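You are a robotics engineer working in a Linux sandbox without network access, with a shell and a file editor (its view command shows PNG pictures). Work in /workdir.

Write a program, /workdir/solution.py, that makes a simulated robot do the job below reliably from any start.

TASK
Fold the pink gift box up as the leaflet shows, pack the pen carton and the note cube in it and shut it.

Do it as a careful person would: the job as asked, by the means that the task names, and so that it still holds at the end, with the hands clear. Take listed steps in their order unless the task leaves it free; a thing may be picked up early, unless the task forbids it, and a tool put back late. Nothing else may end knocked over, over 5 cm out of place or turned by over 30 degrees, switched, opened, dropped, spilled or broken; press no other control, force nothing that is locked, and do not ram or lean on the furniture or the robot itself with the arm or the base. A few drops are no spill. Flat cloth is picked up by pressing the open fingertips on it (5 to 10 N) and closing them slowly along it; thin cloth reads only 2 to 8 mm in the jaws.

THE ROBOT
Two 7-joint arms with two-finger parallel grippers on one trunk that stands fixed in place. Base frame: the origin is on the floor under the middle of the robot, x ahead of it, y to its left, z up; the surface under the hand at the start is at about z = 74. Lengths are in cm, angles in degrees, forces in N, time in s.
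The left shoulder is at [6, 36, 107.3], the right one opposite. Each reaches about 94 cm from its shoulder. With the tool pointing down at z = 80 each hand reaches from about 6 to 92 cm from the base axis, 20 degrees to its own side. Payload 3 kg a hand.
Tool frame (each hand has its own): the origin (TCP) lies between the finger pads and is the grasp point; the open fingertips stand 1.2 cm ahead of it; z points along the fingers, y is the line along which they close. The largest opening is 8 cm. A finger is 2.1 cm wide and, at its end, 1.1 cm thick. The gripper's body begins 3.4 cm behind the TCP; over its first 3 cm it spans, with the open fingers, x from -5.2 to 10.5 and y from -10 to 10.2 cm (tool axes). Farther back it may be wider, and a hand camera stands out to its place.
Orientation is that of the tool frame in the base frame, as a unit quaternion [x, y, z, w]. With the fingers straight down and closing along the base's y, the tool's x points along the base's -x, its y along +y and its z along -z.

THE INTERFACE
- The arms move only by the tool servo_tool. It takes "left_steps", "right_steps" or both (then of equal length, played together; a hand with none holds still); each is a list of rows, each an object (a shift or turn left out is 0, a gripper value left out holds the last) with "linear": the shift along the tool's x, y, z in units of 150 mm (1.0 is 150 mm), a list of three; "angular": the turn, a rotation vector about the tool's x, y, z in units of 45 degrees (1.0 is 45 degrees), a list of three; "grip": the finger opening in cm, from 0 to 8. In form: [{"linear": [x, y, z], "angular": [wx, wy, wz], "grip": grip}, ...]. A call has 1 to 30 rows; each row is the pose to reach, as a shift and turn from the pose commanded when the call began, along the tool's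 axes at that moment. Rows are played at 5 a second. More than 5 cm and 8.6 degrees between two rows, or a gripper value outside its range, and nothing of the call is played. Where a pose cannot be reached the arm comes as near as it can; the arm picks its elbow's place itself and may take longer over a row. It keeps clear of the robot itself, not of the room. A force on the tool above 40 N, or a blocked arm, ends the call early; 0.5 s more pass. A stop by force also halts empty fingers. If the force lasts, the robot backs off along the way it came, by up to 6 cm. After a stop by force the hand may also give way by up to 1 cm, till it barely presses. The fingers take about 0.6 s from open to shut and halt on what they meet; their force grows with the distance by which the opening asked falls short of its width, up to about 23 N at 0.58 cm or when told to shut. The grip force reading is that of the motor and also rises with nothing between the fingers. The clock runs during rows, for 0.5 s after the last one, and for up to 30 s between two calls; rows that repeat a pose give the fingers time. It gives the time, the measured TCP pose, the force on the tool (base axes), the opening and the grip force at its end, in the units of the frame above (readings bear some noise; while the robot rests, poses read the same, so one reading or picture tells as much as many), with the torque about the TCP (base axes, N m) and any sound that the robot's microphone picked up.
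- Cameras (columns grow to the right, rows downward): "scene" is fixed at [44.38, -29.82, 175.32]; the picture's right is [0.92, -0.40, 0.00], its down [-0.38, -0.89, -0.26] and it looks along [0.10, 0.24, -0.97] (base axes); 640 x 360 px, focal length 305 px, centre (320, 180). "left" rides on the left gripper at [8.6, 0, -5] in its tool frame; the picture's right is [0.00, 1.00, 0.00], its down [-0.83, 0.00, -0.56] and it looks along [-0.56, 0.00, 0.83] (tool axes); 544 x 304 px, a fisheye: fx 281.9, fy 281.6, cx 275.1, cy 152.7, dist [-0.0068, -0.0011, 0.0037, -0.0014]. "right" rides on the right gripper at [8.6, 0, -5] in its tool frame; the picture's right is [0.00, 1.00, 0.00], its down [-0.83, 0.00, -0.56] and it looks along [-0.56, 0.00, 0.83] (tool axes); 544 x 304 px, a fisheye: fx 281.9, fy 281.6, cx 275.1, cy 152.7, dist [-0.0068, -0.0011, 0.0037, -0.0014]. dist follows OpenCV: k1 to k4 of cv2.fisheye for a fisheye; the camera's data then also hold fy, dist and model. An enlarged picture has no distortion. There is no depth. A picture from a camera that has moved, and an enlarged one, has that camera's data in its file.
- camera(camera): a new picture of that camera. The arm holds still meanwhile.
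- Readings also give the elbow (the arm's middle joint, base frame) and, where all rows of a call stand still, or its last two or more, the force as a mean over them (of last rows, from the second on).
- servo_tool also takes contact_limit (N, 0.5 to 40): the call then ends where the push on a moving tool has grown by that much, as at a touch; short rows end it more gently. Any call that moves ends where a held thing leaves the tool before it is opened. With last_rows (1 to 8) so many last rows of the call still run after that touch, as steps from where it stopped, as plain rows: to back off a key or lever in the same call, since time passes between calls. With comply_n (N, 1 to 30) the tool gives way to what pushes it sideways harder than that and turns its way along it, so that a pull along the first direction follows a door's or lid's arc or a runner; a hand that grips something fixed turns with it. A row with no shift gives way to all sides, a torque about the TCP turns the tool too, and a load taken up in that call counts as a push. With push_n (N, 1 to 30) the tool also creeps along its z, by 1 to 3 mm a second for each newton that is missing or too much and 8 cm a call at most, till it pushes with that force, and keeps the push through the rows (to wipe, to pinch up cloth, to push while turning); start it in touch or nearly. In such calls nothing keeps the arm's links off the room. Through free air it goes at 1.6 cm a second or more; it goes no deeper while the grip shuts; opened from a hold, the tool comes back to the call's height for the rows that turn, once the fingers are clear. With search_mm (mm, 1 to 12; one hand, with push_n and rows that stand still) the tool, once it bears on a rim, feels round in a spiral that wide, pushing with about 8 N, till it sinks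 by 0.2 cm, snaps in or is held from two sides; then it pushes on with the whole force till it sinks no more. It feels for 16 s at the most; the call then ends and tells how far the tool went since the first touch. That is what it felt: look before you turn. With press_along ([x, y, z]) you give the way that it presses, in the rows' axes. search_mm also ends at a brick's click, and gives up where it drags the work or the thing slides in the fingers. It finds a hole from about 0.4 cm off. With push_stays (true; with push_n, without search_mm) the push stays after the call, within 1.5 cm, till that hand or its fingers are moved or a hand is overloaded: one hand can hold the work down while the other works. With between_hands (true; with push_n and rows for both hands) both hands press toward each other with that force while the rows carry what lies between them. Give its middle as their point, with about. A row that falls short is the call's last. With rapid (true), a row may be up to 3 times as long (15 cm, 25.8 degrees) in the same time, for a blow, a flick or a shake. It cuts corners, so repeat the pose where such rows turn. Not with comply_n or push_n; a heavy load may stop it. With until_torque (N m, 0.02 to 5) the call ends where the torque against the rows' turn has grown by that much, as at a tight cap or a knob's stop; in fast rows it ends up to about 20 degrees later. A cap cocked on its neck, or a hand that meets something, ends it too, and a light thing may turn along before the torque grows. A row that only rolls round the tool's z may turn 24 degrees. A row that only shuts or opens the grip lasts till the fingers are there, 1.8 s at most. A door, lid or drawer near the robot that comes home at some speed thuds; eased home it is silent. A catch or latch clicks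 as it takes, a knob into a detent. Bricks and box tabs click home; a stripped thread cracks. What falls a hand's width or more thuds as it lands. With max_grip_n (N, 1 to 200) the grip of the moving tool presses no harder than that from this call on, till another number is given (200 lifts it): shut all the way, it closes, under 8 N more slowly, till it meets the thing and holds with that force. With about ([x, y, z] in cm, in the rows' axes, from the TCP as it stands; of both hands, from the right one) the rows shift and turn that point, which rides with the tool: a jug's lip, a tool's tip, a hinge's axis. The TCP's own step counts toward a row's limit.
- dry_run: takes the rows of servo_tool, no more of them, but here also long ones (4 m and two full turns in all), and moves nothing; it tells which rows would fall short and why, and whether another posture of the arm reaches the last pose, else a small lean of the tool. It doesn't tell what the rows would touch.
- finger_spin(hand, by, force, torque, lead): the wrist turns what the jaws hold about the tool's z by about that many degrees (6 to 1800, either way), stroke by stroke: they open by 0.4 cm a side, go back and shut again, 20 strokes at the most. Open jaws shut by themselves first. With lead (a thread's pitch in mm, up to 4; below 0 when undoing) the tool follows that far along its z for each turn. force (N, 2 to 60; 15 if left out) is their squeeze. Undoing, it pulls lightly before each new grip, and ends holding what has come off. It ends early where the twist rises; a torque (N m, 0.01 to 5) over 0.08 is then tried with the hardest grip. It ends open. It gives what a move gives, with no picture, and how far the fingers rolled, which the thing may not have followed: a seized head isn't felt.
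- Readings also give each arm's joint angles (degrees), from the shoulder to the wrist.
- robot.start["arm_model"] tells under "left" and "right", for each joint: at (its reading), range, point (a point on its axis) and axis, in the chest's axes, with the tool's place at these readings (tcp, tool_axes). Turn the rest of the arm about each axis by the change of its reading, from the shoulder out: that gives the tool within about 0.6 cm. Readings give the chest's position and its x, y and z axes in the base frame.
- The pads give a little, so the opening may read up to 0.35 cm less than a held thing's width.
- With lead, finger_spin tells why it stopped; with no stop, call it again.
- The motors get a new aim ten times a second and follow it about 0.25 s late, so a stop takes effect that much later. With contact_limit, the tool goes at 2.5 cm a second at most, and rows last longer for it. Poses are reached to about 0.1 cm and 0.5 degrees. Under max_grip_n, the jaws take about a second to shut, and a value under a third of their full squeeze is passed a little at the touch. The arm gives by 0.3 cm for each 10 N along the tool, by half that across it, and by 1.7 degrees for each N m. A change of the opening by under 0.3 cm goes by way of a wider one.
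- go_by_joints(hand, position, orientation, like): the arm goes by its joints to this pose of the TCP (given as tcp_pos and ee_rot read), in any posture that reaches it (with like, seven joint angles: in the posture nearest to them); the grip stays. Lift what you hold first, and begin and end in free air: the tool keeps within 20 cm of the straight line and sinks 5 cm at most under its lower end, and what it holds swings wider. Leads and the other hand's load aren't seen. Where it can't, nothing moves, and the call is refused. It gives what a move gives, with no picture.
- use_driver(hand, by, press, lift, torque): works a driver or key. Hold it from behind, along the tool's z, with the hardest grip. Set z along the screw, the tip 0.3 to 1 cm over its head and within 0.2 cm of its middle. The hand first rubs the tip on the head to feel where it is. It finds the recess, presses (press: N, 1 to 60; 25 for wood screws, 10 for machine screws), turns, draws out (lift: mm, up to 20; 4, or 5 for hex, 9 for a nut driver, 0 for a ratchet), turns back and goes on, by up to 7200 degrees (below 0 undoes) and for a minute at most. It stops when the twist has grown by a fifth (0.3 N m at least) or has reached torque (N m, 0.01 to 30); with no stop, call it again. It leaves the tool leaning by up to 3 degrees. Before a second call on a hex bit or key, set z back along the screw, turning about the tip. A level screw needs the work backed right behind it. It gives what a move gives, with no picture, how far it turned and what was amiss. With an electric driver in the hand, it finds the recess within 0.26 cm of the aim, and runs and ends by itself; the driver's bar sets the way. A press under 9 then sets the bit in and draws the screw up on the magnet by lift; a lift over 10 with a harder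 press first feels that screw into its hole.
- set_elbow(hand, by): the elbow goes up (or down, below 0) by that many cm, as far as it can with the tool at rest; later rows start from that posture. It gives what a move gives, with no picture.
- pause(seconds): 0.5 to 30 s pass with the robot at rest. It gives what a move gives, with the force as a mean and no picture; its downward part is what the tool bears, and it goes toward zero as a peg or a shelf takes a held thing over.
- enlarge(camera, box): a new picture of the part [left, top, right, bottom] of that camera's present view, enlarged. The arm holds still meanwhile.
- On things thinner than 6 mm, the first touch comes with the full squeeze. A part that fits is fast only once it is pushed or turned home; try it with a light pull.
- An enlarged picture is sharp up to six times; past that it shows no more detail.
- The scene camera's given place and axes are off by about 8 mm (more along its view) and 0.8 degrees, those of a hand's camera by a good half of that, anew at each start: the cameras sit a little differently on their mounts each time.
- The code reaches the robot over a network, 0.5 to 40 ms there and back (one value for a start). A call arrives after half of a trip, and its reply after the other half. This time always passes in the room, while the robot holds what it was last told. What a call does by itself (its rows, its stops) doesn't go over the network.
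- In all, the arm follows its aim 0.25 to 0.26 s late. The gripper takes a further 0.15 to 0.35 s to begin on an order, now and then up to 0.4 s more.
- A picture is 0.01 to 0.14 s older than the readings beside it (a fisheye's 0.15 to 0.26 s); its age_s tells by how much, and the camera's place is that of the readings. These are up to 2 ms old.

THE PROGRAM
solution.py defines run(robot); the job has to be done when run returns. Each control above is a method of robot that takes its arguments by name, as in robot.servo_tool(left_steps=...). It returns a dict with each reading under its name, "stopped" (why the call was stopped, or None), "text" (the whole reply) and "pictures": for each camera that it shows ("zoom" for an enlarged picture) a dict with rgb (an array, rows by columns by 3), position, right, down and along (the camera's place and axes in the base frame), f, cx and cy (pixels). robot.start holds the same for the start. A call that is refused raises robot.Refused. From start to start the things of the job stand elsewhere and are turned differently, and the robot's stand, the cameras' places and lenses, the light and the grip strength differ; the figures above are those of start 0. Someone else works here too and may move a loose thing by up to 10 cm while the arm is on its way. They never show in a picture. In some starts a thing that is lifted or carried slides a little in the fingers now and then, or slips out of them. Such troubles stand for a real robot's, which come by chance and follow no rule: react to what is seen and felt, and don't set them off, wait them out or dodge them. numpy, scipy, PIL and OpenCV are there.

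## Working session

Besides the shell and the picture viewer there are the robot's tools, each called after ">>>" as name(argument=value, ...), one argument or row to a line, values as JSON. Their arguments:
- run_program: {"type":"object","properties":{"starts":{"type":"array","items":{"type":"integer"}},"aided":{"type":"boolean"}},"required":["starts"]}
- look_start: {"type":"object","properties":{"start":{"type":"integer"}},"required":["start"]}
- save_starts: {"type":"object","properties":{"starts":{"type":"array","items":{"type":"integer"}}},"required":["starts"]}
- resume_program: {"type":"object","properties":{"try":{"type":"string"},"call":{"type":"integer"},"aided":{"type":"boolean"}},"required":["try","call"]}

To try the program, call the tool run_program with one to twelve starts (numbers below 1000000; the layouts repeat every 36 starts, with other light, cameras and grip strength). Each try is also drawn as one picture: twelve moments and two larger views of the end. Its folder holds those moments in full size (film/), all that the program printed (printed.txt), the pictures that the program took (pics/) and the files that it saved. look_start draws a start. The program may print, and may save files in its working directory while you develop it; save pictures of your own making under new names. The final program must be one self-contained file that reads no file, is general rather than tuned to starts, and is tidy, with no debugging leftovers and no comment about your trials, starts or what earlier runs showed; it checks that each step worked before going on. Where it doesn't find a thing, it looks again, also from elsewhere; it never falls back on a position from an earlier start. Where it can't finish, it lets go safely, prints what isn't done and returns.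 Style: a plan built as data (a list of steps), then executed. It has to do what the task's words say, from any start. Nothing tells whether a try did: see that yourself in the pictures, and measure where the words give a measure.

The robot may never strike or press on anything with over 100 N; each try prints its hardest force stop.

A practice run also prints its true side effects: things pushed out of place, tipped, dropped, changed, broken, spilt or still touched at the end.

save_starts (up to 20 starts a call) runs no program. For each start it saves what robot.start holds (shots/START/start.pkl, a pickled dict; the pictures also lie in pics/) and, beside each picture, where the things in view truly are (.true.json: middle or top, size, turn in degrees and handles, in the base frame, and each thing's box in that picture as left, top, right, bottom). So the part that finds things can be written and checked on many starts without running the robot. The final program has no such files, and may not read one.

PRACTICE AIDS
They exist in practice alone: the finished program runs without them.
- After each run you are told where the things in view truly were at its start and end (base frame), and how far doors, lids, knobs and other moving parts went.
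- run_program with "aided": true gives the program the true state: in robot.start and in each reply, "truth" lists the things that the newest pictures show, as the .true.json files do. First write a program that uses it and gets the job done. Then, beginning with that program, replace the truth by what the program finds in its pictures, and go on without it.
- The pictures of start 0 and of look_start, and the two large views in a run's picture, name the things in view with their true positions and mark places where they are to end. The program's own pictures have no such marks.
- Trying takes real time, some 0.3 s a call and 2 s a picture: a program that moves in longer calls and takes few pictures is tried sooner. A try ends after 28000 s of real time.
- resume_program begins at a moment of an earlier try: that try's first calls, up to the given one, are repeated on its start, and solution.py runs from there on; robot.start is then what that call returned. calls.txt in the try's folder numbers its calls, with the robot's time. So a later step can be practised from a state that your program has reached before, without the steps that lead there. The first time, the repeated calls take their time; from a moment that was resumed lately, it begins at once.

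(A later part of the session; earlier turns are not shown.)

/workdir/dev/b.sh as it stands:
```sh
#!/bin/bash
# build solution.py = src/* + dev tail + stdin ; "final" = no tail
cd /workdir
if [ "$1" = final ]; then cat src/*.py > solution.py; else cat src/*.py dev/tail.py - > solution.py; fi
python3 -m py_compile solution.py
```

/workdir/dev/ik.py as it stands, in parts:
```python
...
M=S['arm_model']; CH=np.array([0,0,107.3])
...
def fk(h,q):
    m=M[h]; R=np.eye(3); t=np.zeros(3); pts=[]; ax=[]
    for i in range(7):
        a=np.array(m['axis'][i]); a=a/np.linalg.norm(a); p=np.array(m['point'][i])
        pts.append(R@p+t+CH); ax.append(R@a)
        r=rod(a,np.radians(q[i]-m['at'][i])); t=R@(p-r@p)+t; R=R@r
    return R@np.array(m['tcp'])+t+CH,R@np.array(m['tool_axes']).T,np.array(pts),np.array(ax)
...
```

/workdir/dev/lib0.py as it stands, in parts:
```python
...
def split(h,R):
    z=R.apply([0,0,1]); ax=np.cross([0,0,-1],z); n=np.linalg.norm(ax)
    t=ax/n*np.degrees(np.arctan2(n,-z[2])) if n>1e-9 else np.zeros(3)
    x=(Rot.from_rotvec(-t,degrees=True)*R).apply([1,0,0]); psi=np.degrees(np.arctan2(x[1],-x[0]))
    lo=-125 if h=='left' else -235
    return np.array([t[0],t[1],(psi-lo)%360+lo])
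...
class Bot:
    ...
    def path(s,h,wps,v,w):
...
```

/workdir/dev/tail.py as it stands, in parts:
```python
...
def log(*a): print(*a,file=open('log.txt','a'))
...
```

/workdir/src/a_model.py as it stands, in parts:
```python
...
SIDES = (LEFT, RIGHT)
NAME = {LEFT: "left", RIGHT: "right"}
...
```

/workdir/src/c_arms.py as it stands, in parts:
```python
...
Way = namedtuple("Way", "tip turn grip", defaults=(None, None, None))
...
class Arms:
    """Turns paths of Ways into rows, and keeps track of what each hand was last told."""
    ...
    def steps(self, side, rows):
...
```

View /workdir/runs/073_start17/film.png

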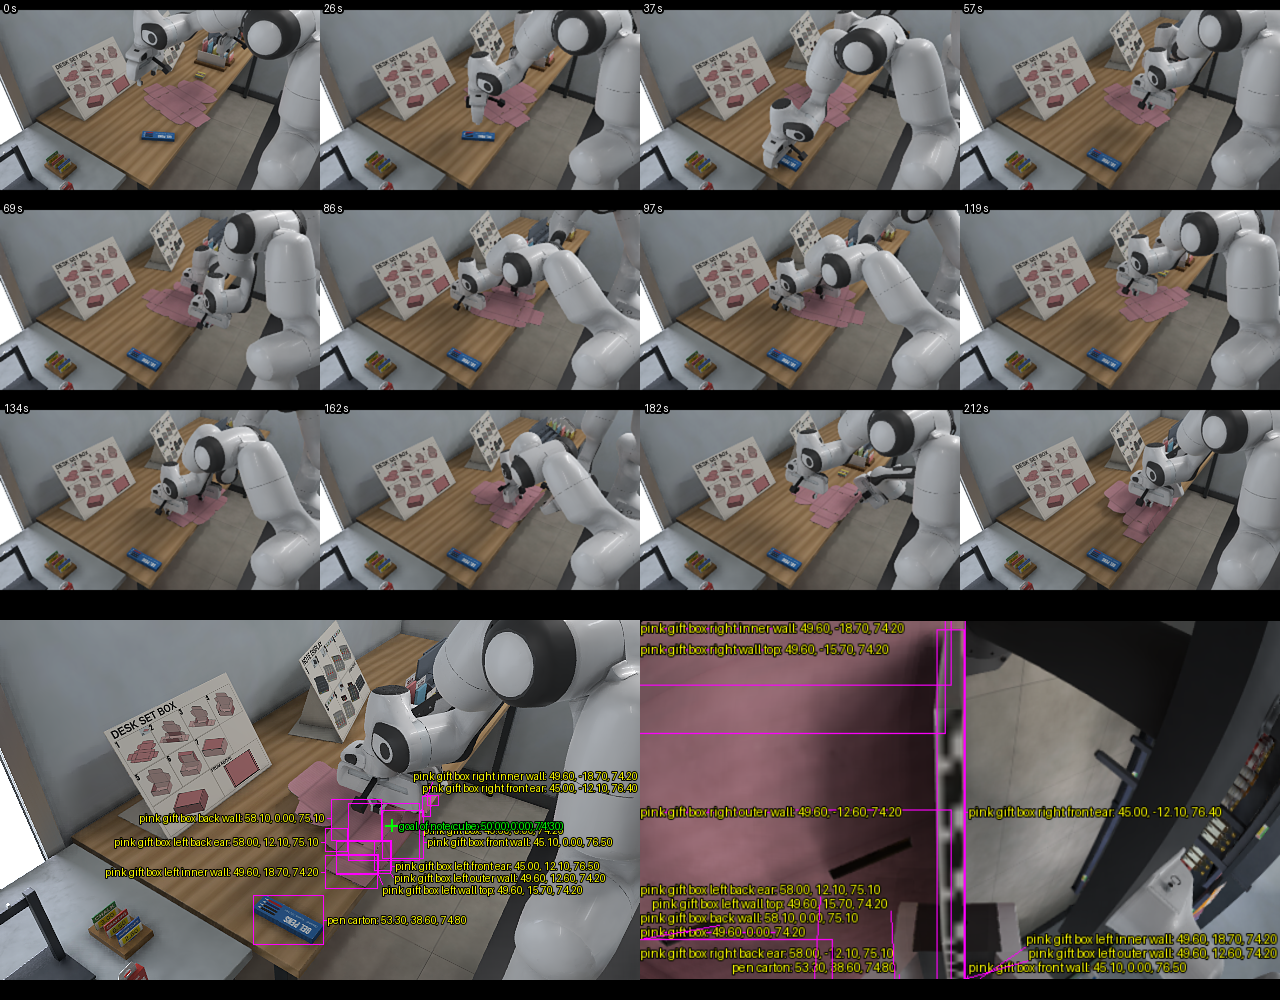

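```bash
cd /workdir; cat > dev/cap.py <<'P'
import sys; sys.path.insert(0,'/workdir/dev')
from ik import *
np.set_printoptions(precision=1,suppress=True,linewidth=200)
if __name__=='__main__':
    for h in ('left','right'):
        print(h,M[h]['at'],M[h]['range'])
        P,R,pts,ax=fk(h,M[h]['at']); print(np.c_[pts,ax*10]); print(P)
    for h,q in (('left',[9,7,21,140,-5,33,-56]),('right',[-6,16,41,142,-20,29,-39]),('right',[60,31,-18,134,-12,6,57]),('right',[53,28,-16,138,-30,4,70]),('left',[19.7,21.1,16.4,149.0,46.1,3.4,-101.4]),('right',[12,24,30,124,-2,39,-48]),('right',[24,17,20,133,0,23,-47])):
        P,R,pts,ax=fk(h,q); print(h,q,'tcp',P,'elbow',pts[3],'j5',pts[4],'j6',pts[5],ax[5]*10,'j7',pts[6])
P
python3 dev/cap.py; grep -h "^!.*J\[" runs/07[0-3]*/log.txt | cut -c1-150 | head -30
```

```text
left [16.01, 14.31, 4.6, 98.8, -1.23, 66.94, 20.97] [[-164.0, 164.0], [-99.0, 99.0], [-164.0, 164.0], [6.0, 174.0], [-164.0, 164.0], [-33.0, 179.0], [-209.0, 119.0]]
[[  6.   36.  107.3   0.    0.  -10. ]
 [  6.   36.  107.3   2.8   9.6   0. ]
 [ 13.5  33.9 137.9  -2.4   0.7  -9.7]
 [ 21.   31.  135.9   3.5   9.4  -0.2]
 [ 57.1  17.4 128.4  -8.6   3.3   3.9]
 [ 57.1  17.4 128.4   3.6   9.3   0. ]
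 [ 65.3  14.2 117.7   0.    0.   10. ]]
[ 65.3  14.2 107.7]
right [7.07, -4.24, 4.96, 139.08, 0.52, 45.13, 11.63] [[-164.0, 164.0], [-99.0, 99.0], [-164.0, 164.0], [6.0, 174.0], [-164.0, 164.0], [-33.0, 179.0], [-209.0, 119.0]]
[[  6.  -36.  107.3   0.    0.   10. ]
 [  6.  -36.  107.3  -1.2   9.9   0. ]
 [  3.7 -36.3 138.8  -0.7  -0.1  10. ]
 [ 11.7 -34.6 139.4  -2.1   9.8  -0.1]
 [ 44.1 -27.8 118.2   6.9   1.4  -7.1]
 [ 44.1 -27.8 118.2  -2.    9.8   0. ]
 [ 52.7 -26.1 107.5   0.    0.  -10. ]]
[ 52.7 -26.1  97.5]
left [9, 7, 21, 140, -5, 33, -56] tcp [48.1 11.3 89.6] elbow [ 16.9  31.3 137.7] j5 [ 40.6  16.3 110.3] j6 [ 40.6  16.3 110.3] [5.6 8.3 0. ] j7 [48.  11.3 99.6]
right [-6, 16, 41, 142, -20, 29, -39] tcp [42.8 -7.2 84.6] elbow [ 21.2 -32.2 136. ] j5 [ 38.1 -14.  105.5] j6 [ 38.1 -14.  105.5] [-7.9  6.2  0.2] j7 [43.2 -7.2 94.6]
right [60, 31, -18, 134, -12, 6, 57] tcp [46.8 -0.8 77.4] elbow [ 19.7 -17.4 130.3] j5 [36.9 -8.2 96.2] j6 [36.9 -8.2 96.2] [-8.1  5.4 -2.1] j7 [44.2 -0.8 87.1]
right [53, 28, -16, 138, -30, 4, 70] tcp [46.  -4.1 77.6] elbow [ 21.  -19.9 131.5] j5 [ 37.7 -12.3  96.8] j6 [ 37.7 -12.3  96.8] [-9.   3.5 -2.4] j7 [43.5 -4.1 87.2]
left [19.7, 21.1, 16.4, 149.0, 46.1, 3.4, -101.4] tcp [42.6 13.3 77.6] elbow [ 22.9  27.5 133.9] j5 [33.2 15.7 97.9] j6 [33.2 15.7 97.9] [-1.9  9.6 -2. ] j7 [42.2 15.3 87.4]
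right [12, 24, 30, 124, -2, 39, -48] tcp [45.7  2.5 86.2] elbow [ 24.1 -27.9 133.3] j5 [ 42.7  -5.3 107.1] j6 [ 42.7  -5.3 107.1] [-6.5  7.4  1.8] j7 [47.4  1.5 96. ]
right [24, 17, 20, 133, 0, 23, -47] tcp [44.8  3.1 87.5] elbow [ 20.1 -26.6 135.3] j5 [ 37.7  -6.2 106.7] j6 [ 37.7  -6.2 106.7] [-6.8  7.3  1. ] j7 [44.5  1.5 97.4]
! #17 l(16.8,-28.8,4.4) g0.01 J[ 18  22  -9 138  10  20  18] stopped in row 4 (left hand): the held thing left the tool; the commanded pose is now the
! #198 l(-9.4,-0.9,1.3) F[2 0 10] g0.92 J[ 29  29   2 132  -2  19  33] heard: click, click liw=100 lwt=81
! #252 [lF[9 0 -1]] r(9.1,-0.9,1.3) F[-11 0 9] g0.96 J[  2  34  26 128 -36  24  57] heard: click, click riw=99 rwt=82
! #98 [lF[-1 -1 15]] r(7.7,-2.0,11.2) F[0 -3 -1] g0.24 J[ 12  24  30 124  -2  39 -48] right hand out of reach, approached as far as the arm can: row 1
! #139 l(-9.4,-1.0,1.4) F[0 -1 6] g0.94 J[ 35  28  -2 134   4  18  29] heard: click, click liw=100 lwt=80
! #193 [lF[0 1 5]] r(9.5,-1.0,1.3) F[3 1 9] g0.96 J[ -2  33  29 132 -41  24  61] heard: click, click riw=100 rwt=80
! #147 l(-9.3,-0.9,1.3) F[0 -3 8] g0.95 J[ 22  34   5 122  -8  24  34] heard: click, click liw=100 lwt=80
! #203 r(9.4,-0.9,1.3) F[2 -1 8] g0.93 J[ 14  35  12 122 -17  25  40] heard: click, click riw=100 rwt=80
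! #161 r(7.3,-5.6,12.2) g0.0 J[ 24  17  20 133   0  23 -47] right hand out of reach, approached as far as the arm can: row 2 (row 2: the arm would mee
! #189 l(-9.4,-1.0,1.3) F[0 0 7] g0.97 J[ 12  30  16 133 -24  19  49] heard: click, click liw=100 lwt=80
! #245 [lF[3 -2 8]] r(9.4,-0.9,1.3) F[-2 1 7] g0.95 J[ 28  28   3 135  -4  17  35] heard: click, click riw=100 rwt=80
! #150 l(-9.3,-1.1,1.3) F[2 -2 10] g0.93 J[ 17  27   7 136 -11  16  34] heard: click, click box(51.9, 5.4, -89.0, 0) liw=100 lwt=80
! #206 [lF[-1 0 4]] r(9.5,-0.9,1.3) F[3 -1 9] g0.97 J[  7  36  25 124 -35  27  60] heard: click, click riw=100 rwt=80
! #127 l(-11.4,-2.1,13.9) g0.0 J[  9   7  21 140  -5  33 -56] left hand out of reach, approached as far as the arm can: row 3 (row 3: the arm would me
! #173 l(-9.3,-0.9,1.3) F[1 0 7] g0.94 J[ 21  24  -1 143   1  13  20] heard: click, click liw=100 lwt=81
! #204 [lF[-2 0 9]] r(12.0,-2.6,2.4) g0.0 J[ 60  31 -18 134 -12   6  57] right hand out of reach, approached as far as the arm can: row 3 (row 3: the 
! #159 l(-8.9,-0.9,1.6) g3.03 J[  9  30  20 132 -28  21  53] heard: click, click box(49.9, -0.1, -91.0, 0) liw=98 lwt=81
! #221 [lF[0 0 4]] r(9.2,-1.0,1.2) F[-1 0 7] g0.95 J[ 26  28   4 134  -7  17  37] heard: click, click riw=100 rwt=80
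! #332 l(-0.0,1.2,8.1) g0.65 J[   8   34   29  111  -10   50 -137] r(-0.0,-6.4,6.7) g4.02 J[  52   23    2  138 -112   46  -22] stopped in row 11 (lef
! #142 l(-9.4,-0.9,1.4) F[0 -1 8] g0.93 J[ 32  33  -4 124   6  23  23] heard: click, click liw=100 lwt=80
! #198 [lF[0 -1 6]] r(9.4,-0.9,1.3) F[2 0 9] g0.92 J[ -2  39  28 119 -37  30  54] heard: click, click riw=100 rwt=81
```

```bash
cd /workdir; cat > dev/probe.py <<'P'
def run(robot):
    import re
    arms=Arms(robot); r=robot.start
    for h in ('left','right'): log(h,r[h+'_joint angles'],r[h+'_tcp_pos'],r[h+'_ee_rot'],r[h+'_elbow'],r[h+'_finger_gap'])
    def dry(side,d,rot=None,n=8,raw=False):
        tip,turn,_=arms.aim[side]
        rows=[Way(tip+np.array(d)*k/n,(Rotation.from_rotvec(np.array(rot or (0,0,0))*k/n,degrees=True))*turn) for k in range(1,n+1)]
        t=robot.dry_run(**{NAME[side]+'_steps':arms.steps(side,rows)})['text']
        if raw: log(t)
        return t.replace('\n',' | ')[:260]
    for side in SIDES:
        log('==',NAME[side])
        for d in ((4,0,0),(-4,0,0),(0,4,0),(0,-4,0),(0,0,4),(0,0,-4)):
            log(d,dry(side,d,raw=d==(0,4*side,0)))
        for rot in ((12,0,0),(-12,0,0),(0,12,0),(0,-12,0),(0,0,24),(0,0,-24)):
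            log('rot',rot,dry(side,(0,0,0),rot))
P
cat dev/probe.py | dev/b.sh
```

```text
(no output)
```

>>> resume_program(
  try="073_start17",
  call=127,
)

```text
start 17: the program ran to its end; ended at 213 s after 24 calls; force stops 0; side effects: desk set front is still touched; picture: runs/075_start17/film.png
truly, at the start (base frame, cm): pink gift box middle [62.7, -2.8, 74.1], turned 164.0 degrees; pen carton middle [55.7, 24.0, 74.8], turned 29.0 degrees; pink gift box inside top [62.6, -3.2, 74.3], turned 164.0 degrees; note cube middle [62.8, -35.4, 75.2], turned -176.0 degrees; pink gift box tuck flap middle [55.5, -27.0, 74.1], turned to -0.0 degrees (shut 90.0, open 0.0); pink gift box right lid wing middle [47.5, -16.3, 74.1], turned to 0.0 degrees (shut 90.0, open 0.0); pink gift box lid middle [57.8, -19.2, 74.1], turned to -0.0 degrees (shut 90.0, open 0.0); pink gift box right back ear middle [48.7, -7.5, 74.1], turned to 0.0 degrees (shut 90.0, open 0.0); pink gift box back wall middle [60.2, -11.1, 74.1], turned to -0.0 degrees (shut 90.0, open 0.0); pink gift box left lid wing middle [68.1, -22.4, 74.1], turned to 0.0 degrees (shut 90.0, open 0.0); pink gift box right front ear middle [53.5, 8.8, 74.1], turned to -0.0 degrees (shut 90.0, open 0.0); pink gift box front wall middle [65.1, 5.5, 74.1], turned to 0.0 degrees (shut 90.0, open 0.0); header sign middle [63.5, -52.5, 78.8], turned 0.0 degrees; pink gift box left back ear middle [71.9, -14.4, 74.1], turned to 0.0 degrees (shut 90.0, open 0.0); pink gift box right outer wall middle [50.6, 0.8, 74.1], turned to -0.0 degrees (shut 90.0, open 0.0); pink gift box right wall top middle [47.7, 1.6, 74.1], turned to -0.0 degrees (shut 90.0, open 0.0)
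truly, at the end (base frame, cm): pink gift box middle [49.8, 0.2, 74.5], turned -89.0 degrees; pen carton middle [53.3, 38.6, 74.8], turned 0.0 degrees; pink gift box inside top [50.2, 0.2, 74.6], turned -89.0 degrees; note cube middle [62.4, -39.0, 75.2], turned -180.0 degrees; pink gift box right front ear middle [45.5, -12.0, 77.1], turned to 0.0 degrees (shut 90.0, open 0.0); pink gift box right outer wall middle [50.1, -12.4, 74.7], turned to -0.3 degrees (shut 90.0, open 0.0); pink gift box front wall middle [45.3, 0.1, 77.0], turned to 118.0 degrees (shut 90.0, open 0.0); pink gift box right wall top middle [50.2, -15.5, 74.7], turned to -0.2 degrees (shut 90.0, open 0.0); pink gift box right inner wall middle [50.3, -18.5, 74.8], turned to -0.2 degrees (shut 90.0, open 0.0); pink gift box left front ear middle [44.9, 12.2, 76.7], turned to -0.1 degrees (shut 90.0, open 0.0); pink gift box right back ear middle [58.5, -11.7, 75.4], turned to 0.2 degrees (shut 90.0, open 0.0); pink gift box left outer wall middle [49.5, 12.8, 74.3], turned to 1.2 degrees (shut 90.0, open 0.0); pink gift box back wall middle [58.4, 0.4, 75.2], turned to 20.2 degrees (shut 90.0, open 0.0); pink gift box left wall top middle [49.5, 15.8, 74.3], turned to 0.2 degrees (shut 90.0, open 0.0); pink gift box left inner wall middle [49.4, 18.9, 74.3], turned to 0.2 degrees (shut 90.0, open 0.0); pink gift box left back ear middle [57.9, 12.5, 75.0], turned to 1.3 degrees (shut 90.0, open 0.0)
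truly, parts that move: pink gift box tuck flap turns from 90 (shut) to 0 (open) degrees: -0 at the start, -0 to -0 on the way, 0 at the end; pink gift box right lid wing turns from 90 (shut) to 0 (open) degrees: 0 at the start, 0 to 0.1 on the way, 0.1 at the end; pink gift box lid turns from 90 (shut) to 0 (open) degrees: -0 at the start, -0 to 4.1 on the way, 0.6 at the end; pink gift box right back ear turns from 90 (shut) to 0 (open) degrees: 0 at the start, 0 to 0.2 on the way, 0.2 at the end; pink gift box back wall turns from 90 (shut) to 0 (open) degrees: -0 at the start, -0 to 54.5 on the way, 20.2 at the end; pink gift box left lid wing turns from 90 (shut) to 0 (open) degrees: 0 at the start, 0 to 1.8 on the way, 1.4 at the end; pink gift box right front ear turns from 90 (shut) to 0 (open) degrees: -0 at the start, -0 to -0 on the way, 0 at the end; pink gift box front wall turns from 90 (shut) to 0 (open) degrees: 0 at the start, -10.1 to 118.2 on the way, 118 at the end
```

```bash
cd /workdir; cat $(ls -d runs/* | tail -1)/log.txt
```

```text
left [9.7, 7.2, 20.4, 140.6, -4.5, 32.6, -56.6] [47.68, 11.39, 89.12] [0.71, 0.705, -0.001, 0.001] [16.97, 30.95, 137.63] 0.0
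right [-103.5, -47.1, 130.0, 118.8, 62.4, 73.5, -101.4] [45.57, -7.83, 77.35] [-0.665, 0.695, 0.247, -0.114] [18.41, -11.79, 124.99] 0.25
== left
(4, 0, 0) every row is in reach
(-4, 0, 0) every row is in reach
(0, 4, 0) every row is in reach
left hand would fall short: row 1, 2, 3, 4, 5, 6, 7, 8 (row 1: the arm would meet the other arm; short by 0.4 cm and 0.0 degrees; no clear posture reaches the last pose from here; it does with the tool turned by [-21.0, -21.0, 0.0] degrees about the base axes)
(0, -4, 0) left hand would fall short: row 1, 2, 3, 4, 5, 6, 7, 8 (row 1: the arm would meet the other arm; short by 0.4 cm and 0.0 degrees; no clear posture reaches the last pose from here; it does with the tool turned by [-21.0, -21.0, 0.0] degrees about the base axes)
(0, 0, 4) every row is in reach
(0, 0, -4) every row is in reach
rot (12, 0, 0) left hand would fall short: row 3, 4, 5, 6, 7, 8 (row 3: the arm would meet the other arm; short by 0.1 cm and 4.0 degrees; no clear posture reaches the last pose from here; it does with the tool turned by [-15.0, 0.0, 0.0] degrees about the base axes)
rot (-12, 0, 0) every row is in reach
rot (0, 12, 0) every row is in reach
rot (0, -12, 0) every row is in reach
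rot (0, 0, 24) every row is in reach
rot (0, 0, -24) left hand would fall short: row 2, 3, 4, 5, 6, 7, 8 (row 2: the arm would meet the other arm; short by 0.0 cm and 3.0 degrees; no clear posture reaches the last pose from here; it does with the tool turned by [-14.0, -5.0, 0.0] degrees about the base axes)
== right
(4, 0, 0) every row is in reach
(-4, 0, 0) every row is in reach
right hand would fall short: row 4, 5, 6, 7, 8 (row 4: the arm would meet the other arm; short by 0.5 cm and 0.0 degrees; another posture of the arm reaches the last pose)
(0, 4, 0) right hand would fall short: row 4, 5, 6, 7, 8 (row 4: the arm would meet the other arm; short by 0.5 cm and 0.0 degrees; another posture of the arm reaches the last pose)
(0, -4, 0) every row is in reach
(0, 0, 4) every row is in reach
(0, 0, -4) every row is in reach
rot (12, 0, 0) every row is in reach
rot (-12, 0, 0) right hand would fall short: row 7, 8 (row 7: the arm would meet the other arm; short by 0.1 cm and 4.0 degrees; another posture of the arm reaches the last pose)
rot (0, 12, 0) every row is in reach
rot (0, -12, 0) every row is in reach
rot (0, 0, 24) right hand would fall short: row 6, 7, 8 (row 6: the arm would meet the other arm; short by 0.0 cm and 6.0 degrees; another posture of the arm reaches the last pose)
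rot (0, 0, -24) every row is in reach
```

```bash
cd /workdir; cat > dev/probe2.py <<'P'
def run(robot):
    arms=Arms(robot); r=robot.start
    def show(r):
        for h in ('left','right'): log('  ',h,r[h+'_joint angles'],r[h+'_tcp_pos'],r[h+'_elbow'],r[h+'_finger_gap'],r[h+'_contact_force'])
        log('  ',r['time_s'],r['stopped'],[l for l in r['text'].split('\n') if not l.startswith(('left_','right_','chest','time'))])
    def dry(side,d,rot=None,n=16):
        tip,turn,_=arms.aim[side]
        rows=[Way(tip+np.array(d)*k/n,(Rotation.from_rotvec(np.array(rot or (0,0,0))*k/n,degrees=True))*turn) for k in range(1,n+1)]
        t=robot.dry_run(**{NAME[side]+'_steps':arms.steps(side,rows)})['text']
        return t.replace('\n',' | ')[:300]
    show(r)
    log(dry(MOVER,(0,8*MOVER,0)))
    for h,by in ORDER:
        log('set_elbow',h,by)
        try: arms.reading=robot.set_elbow(hand=h,by=by); show(arms.reading)
        except robot.Refused as e: log('refused',e)
        log(dry(MOVER,(0,8*MOVER,0)))
P
(echo "MOVER=LEFT; ORDER=[('right',20),('right',20),('left',20)]"; cat dev/probe2.py) | dev/b.sh
```

```text
(no output)
```

>>> resume_program(
  try="073_start17",
  call=127,
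)

```text
start 17: the program ran to its end; ended at 216 s after 7 calls; force stops 0; side effects: desk set front is still touched; picture: runs/076_start17/film.png
truly, at the start (base frame, cm): pink gift box middle [62.7, -2.8, 74.1], turned 164.0 degrees; pen carton middle [55.7, 24.0, 74.8], turned 29.0 degrees; pink gift box inside top [62.6, -3.2, 74.3], turned 164.0 degrees; note cube middle [62.8, -35.4, 75.2], turned -176.0 degrees; pink gift box tuck flap middle [55.5, -27.0, 74.1], turned to -0.0 degrees (shut 90.0, open 0.0); pink gift box right lid wing middle [47.5, -16.3, 74.1], turned to 0.0 degrees (shut 90.0, open 0.0); pink gift box lid middle [57.8, -19.2, 74.1], turned to -0.0 degrees (shut 90.0, open 0.0); pink gift box right back ear middle [48.7, -7.5, 74.1], turned to 0.0 degrees (shut 90.0, open 0.0); pink gift box back wall middle [60.2, -11.1, 74.1], turned to -0.0 degrees (shut 90.0, open 0.0); pink gift box left lid wing middle [68.1, -22.4, 74.1], turned to 0.0 degrees (shut 90.0, open 0.0); pink gift box right front ear middle [53.5, 8.8, 74.1], turned to -0.0 degrees (shut 90.0, open 0.0); pink gift box front wall middle [65.1, 5.5, 74.1], turned to 0.0 degrees (shut 90.0, open 0.0); header sign middle [63.5, -52.5, 78.8], turned 0.0 degrees; pink gift box left back ear middle [71.9, -14.4, 74.1], turned to 0.0 degrees (shut 90.0, open 0.0); pink gift box right outer wall middle [50.6, 0.8, 74.1], turned to -0.0 degrees (shut 90.0, open 0.0); pink gift box right wall top middle [47.7, 1.6, 74.1], turned to -0.0 degrees (shut 90.0, open 0.0)
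truly, at the end (base frame, cm): pink gift box middle [49.9, 0.2, 74.5], turned -89.0 degrees; pen carton middle [53.3, 38.6, 74.8], turned 0.0 degrees; pink gift box inside top [50.3, 0.2, 74.6], turned -89.0 degrees; note cube middle [62.4, -39.0, 75.2], turned -180.0 degrees; pink gift box right front ear middle [45.5, -11.9, 77.1], turned to 0.0 degrees (shut 90.0, open 0.0); pink gift box right outer wall middle [50.1, -12.4, 74.6], turned to -2.0 degrees (shut 90.0, open 0.0); pink gift box front wall middle [45.3, 0.2, 77.0], turned to 118.0 degrees (shut 90.0, open 0.0); pink gift box right wall top middle [50.1, -15.5, 74.5], turned to -0.2 degrees (shut 90.0, open 0.0); pink gift box right inner wall middle [50.2, -18.5, 74.4], turned to -0.2 degrees (shut 90.0, open 0.0); pink gift box left front ear middle [45.0, 12.3, 76.7], turned to -0.2 degrees (shut 90.0, open 0.0); pink gift box right back ear middle [58.5, -11.7, 75.3], turned to 0.2 degrees (shut 90.0, open 0.0); pink gift box left outer wall middle [49.6, 12.8, 74.3], turned to 1.1 degrees (shut 90.0, open 0.0); pink gift box back wall middle [58.4, 0.4, 75.2], turned to 20.2 degrees (shut 90.0, open 0.0); pink gift box left wall top middle [49.6, 15.9, 74.3], turned to 0.2 degrees (shut 90.0, open 0.0); pink gift box left inner wall middle [49.5, 18.9, 74.4], turned to 0.2 degrees (shut 90.0, open 0.0); pink gift box left back ear middle [58.0, 12.5, 75.0], turned to 1.3 degrees (shut 90.0, open 0.0)
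truly, parts that move: pink gift box tuck flap turns from 90 (shut) to 0 (open) degrees: -0 at the start, -0 to -0 on the way, -0 at the end; pink gift box right lid wing turns from 90 (shut) to 0 (open) degrees: 0 at the start, 0 to 0 on the way, 0 at the end; pink gift box lid turns from 90 (shut) to 0 (open) degrees: -0 at the start, -0 to -0 on the way, -0 at the end; pink gift box right back ear turns from 90 (shut) to 0 (open) degrees: 0 at the start, 0 to 0.2 on the way, 0.2 at the end; pink gift box back wall turns from 90 (shut) to 0 (open) degrees: -0 at the start, -0 to 20.2 on the way, 20.2 at the end; pink gift box left lid wing turns from 90 (shut) to 0 (open) degrees: 0 at the start, 0 to 0 on the way, 0 at the end; pink gift box right front ear turns from 90 (shut) to 0 (open) degrees: -0 at the start, -0 to -0 on the way, 0 at the end; pink gift box front wall turns from 90 (shut) to 0 (open) degrees: 0 at the start, 0 to 118 on the way, 118 at the end
```

```bash
cd /workdir; cat $(ls -d runs/* | tail -1)/log.txt; (echo "MOVER=RIGHT; ORDER=[('left',20),('right',20)]"; cat dev/probe2.py) | dev/b.sh
```

```text
   left [9.7, 7.2, 20.4, 140.6, -4.5, 32.6, -56.6] [47.68, 11.39, 89.12] [16.97, 30.95, 137.63] 0.0 [0.3, 0.6, 0.0]
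   right [-103.5, -47.1, 130.0, 118.8, 62.4, 73.5, -101.4] [45.57, -7.83, 77.35] [18.41, -11.79, 124.99] 0.25 [-0.2, 1.2, 0.5]
   212.6 None ['left hand out of reach, approached as far as the arm can: row 3 (row 3: the arm would meet the other arm; short by 2.0 cm and 0.0 degrees)', "left joints allow a turn about the tool's z of: [0.0, -30.0]"]
left hand would fall short: row 1, 2, 3, 4, 5, 6, 7, 8, 9, 10, 11, 12, 13, 14, 15, 16 (row 1: the arm would meet the other arm; short by 0.4 cm and 0.0 degrees; no clear posture reaches the last pose from here)
set_elbow right 20
   left [9.7, 7.2, 20.4, 140.6, -4.5, 32.6, -56.6] [47.68, 11.4, 89.13] [16.97, 30.95, 137.63] 0.0 [0.0, -0.2, 0.1]
   right [-125.2, -35.2, 153.7, 120.5, 46.4, 60.2, -92.9] [45.56, -7.8, 77.35] [22.6, -17.98, 128.89] 0.25 [-0.2, -0.5, 1.3]
   214.0 None ['right hand out of reach, approached as far as the arm can: row 1']
left hand would fall short: row 4, 5, 6, 7, 8, 9, 10, 11, 12, 13, 14, 15, 16 (row 4: the arm would meet the other arm; short by 0.8 cm and 0.0 degrees; no clear posture reaches the last pose from here)
set_elbow right 20
   left [9.7, 7.2, 20.4, 140.6, -4.5, 32.6, -56.6] [47.67, 11.42, 89.13] [16.97, 30.95, 137.63] 0.0 [-0.3, 0.4, -0.3]
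   right [-134.1, -33.2, 162.9, 121.1, 40.9, 56.9, -89.6] [45.57, -7.78, 77.34] [24.3, -20.67, 129.53] 0.25 [-0.5, -0.3, 0.7]
   215.0 None ['right hand out of reach, approached as far as the arm can: row 1']
left hand would fall short: row 5, 6, 7, 8, 9, 10, 11, 12, 13, 14, 15, 16 (row 5: the arm would meet the other arm; short by 0.8 cm and 0.0 degrees; no clear posture reaches the last pose from here)
set_elbow left 20
   left [9.7, 7.2, 20.4, 140.6, -4.5, 32.6, -56.6] [47.67, 11.42, 89.13] [16.97, 30.95, 137.63] 0.0 [-0.4, -0.1, -0.5]
   right [-134.1, -33.2, 162.9, 121.1, 40.9, 56.9, -89.6] [45.57, -7.78, 77.34] [24.3, -20.67, 129.53] 0.25 [-0.7, -1.0, 1.4]
   215.9 None ['left hand out of reach, approached as far as the arm can: row 1']
left hand would fall short: row 5, 6, 7, 8, 9, 10, 11, 12, 13, 14, 15, 16 (row 5: the arm would meet the other arm; short by 0.8 cm and 0.0 degrees; no clear posture reaches the last pose from here)
```

>>> resume_program(
  try="073_start18",
  call=204,
)

```text
start 18: the program ran to its end; ended at 416 s after 5 calls; force stops 0; side effects: desk set front is still touched; desk set right front ear is still touched; picture: runs/077_start18/film.png
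truly, at the start (base frame, cm): pink gift box middle [57.4, 25.2, 74.1], turned -55.0 degrees; pen carton middle [60.7, 53.0, 74.8], turned -96.0 degrees; pink gift box inside top [57.7, 25.4, 74.3], turned -55.0 degrees; note cube middle [49.6, -3.5, 75.2], turned -78.0 degrees; pink gift box left inner wall middle [46.5, 40.5, 74.1], turned to 0.0 degrees (shut 90.0, open 0.0); pink gift box right front ear middle [57.4, 10.4, 74.1], turned to -0.0 degrees (shut 90.0, open 0.0); pink gift box left wall top middle [48.3, 38.0, 74.1], turned to 0.0 degrees (shut 90.0, open 0.0); pink gift box left back ear middle [57.3, 40.0, 74.1], turned to 0.0 degrees (shut 90.0, open 0.0); pink gift box left outer wall middle [50.1, 35.5, 74.1], turned to -0.0 degrees (shut 90.0, open 0.0); pink gift box right inner wall middle [68.2, 10.0, 74.1], turned to 0.0 degrees (shut 90.0, open 0.0); pink gift box right wall top middle [66.5, 12.4, 74.1], turned to 0.0 degrees (shut 90.0, open 0.0); pink gift box left lid wing middle [65.2, 44.0, 74.1], turned to 0.0 degrees (shut 90.0, open 0.0); pink gift box right outer wall middle [64.7, 15.0, 74.1], turned to -0.0 degrees (shut 90.0, open 0.0); pink gift box left front ear middle [43.4, 30.1, 74.1], turned to -0.0 degrees (shut 90.0, open 0.0); pink gift box front wall middle [50.3, 20.2, 74.1], turned to 0.0 degrees (shut 90.0, open 0.0); pink gift box back wall middle [64.4, 30.2, 74.1], turned to -0.0 degrees (shut 90.0, open 0.0)
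truly, at the end (base frame, cm): pink gift box middle [50.2, 10.8, 74.2], turned -90.0 degrees; pen carton middle [73.7, 54.3, 74.8], turned -180.0 degrees; pink gift box inside top [50.6, 10.8, 74.3], turned -90.0 degrees; note cube middle [65.5, -18.0, 75.2], turned -90.0 degrees; pink gift box right front ear middle [46.7, 1.0, 76.9], turned to 83.1 degrees (shut 90.0, open 0.0); pink gift box left front ear middle [46.8, 20.3, 76.9], turned to 89.5 degrees (shut 90.0, open 0.0); pink gift box right outer wall middle [50.2, -1.8, 74.2], turned to 0.3 degrees (shut 90.0, open 0.0); pink gift box right wall top middle [50.2, -4.9, 74.2], turned to -0.2 degrees (shut 90.0, open 0.0); pink gift box left inner wall middle [50.2, 19.9, 77.1], turned to 98.4 degrees (shut 90.0, open 0.0); pink gift box left outer wall middle [50.2, 20.7, 76.9], turned to 89.6 degrees (shut 90.0, open 0.0); pink gift box left wall top middle [50.2, 20.3, 79.7], turned to 80.8 degrees (shut 90.0, open 0.0); pink gift box right back ear middle [54.0, -0.3, 76.7], turned to 51.5 degrees (shut 90.0, open 0.0); pink gift box front wall middle [44.2, 10.8, 76.9], turned to 87.7 degrees (shut 90.0, open 0.0); pink gift box right inner wall middle [50.2, -7.9, 74.2], turned to 0.2 degrees (shut 90.0, open 0.0); pink gift box left back ear middle [53.4, 20.3, 76.7], turned to 89.5 degrees (shut 90.0, open 0.0); pink gift box right lid wing middle [55.4, 0.1, 85.5], turned to 1.2 degrees (shut 90.0, open 0.0)
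truly, parts that move: pink gift box left inner wall turns from 90 (shut) to 0 (open) degrees: 0 at the start, 0 to 109.4 on the way, 98.4 at the end; pink gift box right front ear turns from 90 (shut) to 0 (open) degrees: -0 at the start, -8.6 to 93.1 on the way, 83.1 at the end; pink gift box left wall top turns from 90 (shut) to 0 (open) degrees: 0 at the start, 0 to 98.5 on the way, 80.8 at the end; pink gift box left back ear turns from 90 (shut) to 0 (open) degrees: 0 at the start, -1.1 to 108.9 on the way, 89.5 at the end; pink gift box left outer wall turns from 90 (shut) to 0 (open) degrees: -0 at the start, -0 to 90.3 on the way, 89.6 at the end; pink gift box right inner wall turns from 90 (shut) to 0 (open) degrees: 0 at the start, 0 to 0.3 on the way, 0.2 at the end; pink gift box right wall top turns from 90 (shut) to 0 (open) degrees: 0 at the start, -0.3 to 0 on the way, -0.2 at the end; pink gift box left lid wing turns from 90 (shut) to 0 (open) degrees: 0 at the start, -0.5 to 0.8 on the way, -0.4 at the end
```

```bash
cd /workdir; cat $(ls -d runs/* | tail -1)/log.txt
```

```text
   left [34.1, 19.8, -2.3, 147.3, 64.8, 10.8, -122.1] [44.13, 17.77, 77.76] [21.47, 25.92, 134.09] 0.26 [-0.1, 0.5, 7.4]
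   right [59.6, 30.8, -18.3, 134.3, -11.8, 5.6, 56.6] [47.11, -1.37, 77.53] [19.72, -17.56, 130.31] 0.02 [-0.5, -0.9, 0.1]
   414.0 None ['right hand out of reach, approached as far as the arm can: row 3 (row 3: the arm would meet the other arm; short by 1.0 cm and 0.0 degrees)', "right joints allow a turn about the tool's z of: [90.0, -50.0]"]
right hand would fall short: row 1, 2, 3, 4, 5, 6, 7, 8, 9, 10, 11, 12, 13, 14, 15, 16 (row 1: the arm would meet the other arm; short by 0.5 cm and 0.0 degrees; no clear posture reaches the last pose from here; it does with the tool turned by [29.0, 0.0, 8.0] degrees about the base axes)
set_elbow left 20
   left [34.1, 19.8, -2.3, 147.3, 64.8, 10.8, -122.0] [44.14, 17.77, 77.76] [21.47, 25.92, 134.09] 0.26 [-0.4, 0.1, 7.9]
   right [59.6, 30.8, -18.3, 134.4, -11.9, 5.6, 56.6] [47.13, -1.38, 77.55] [19.72, -17.56, 130.31] 0.02 [-0.5, -0.7, 0.2]
   414.8 None ['left hand out of reach, approached as far as the arm can: row 1']
right hand would fall short: row 1, 2, 3, 4, 5, 6, 7, 8, 9, 10, 11, 12, 13, 14, 15, 16 (row 1: the arm would meet the other arm; short by 0.5 cm and 0.0 degrees; no clear posture reaches the last pose from here; it does with the tool turned by [29.0, 0.0, 8.0] degrees about the base axes)
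set_elbow right 20
   left [34.1, 19.8, -2.3, 147.3, 64.8, 10.8, -122.0] [44.14, 17.77, 77.76] [21.47, 25.92, 134.09] 0.26 [-0.3, -0.1, 9.3]
   right [59.6, 30.8, -18.3, 134.4, -11.9, 5.6, 56.6] [47.13, -1.38, 77.55] [19.72, -17.56, 130.31] 0.02 [-0.3, -1.2, 0.4]
   415.6 None ['right hand out of reach, approached as far as the arm can: row 1']
right hand would fall short: row 1, 2, 3, 4, 5, 6, 7, 8, 9, 10, 11, 12, 13, 14, 15, 16 (row 1: the arm would meet the other arm; short by 0.5 cm and 0.0 degrees; no clear posture reaches the last pose from here; it does with the tool turned by [29.0, 0.0, 8.0] degrees about the base axes)
```

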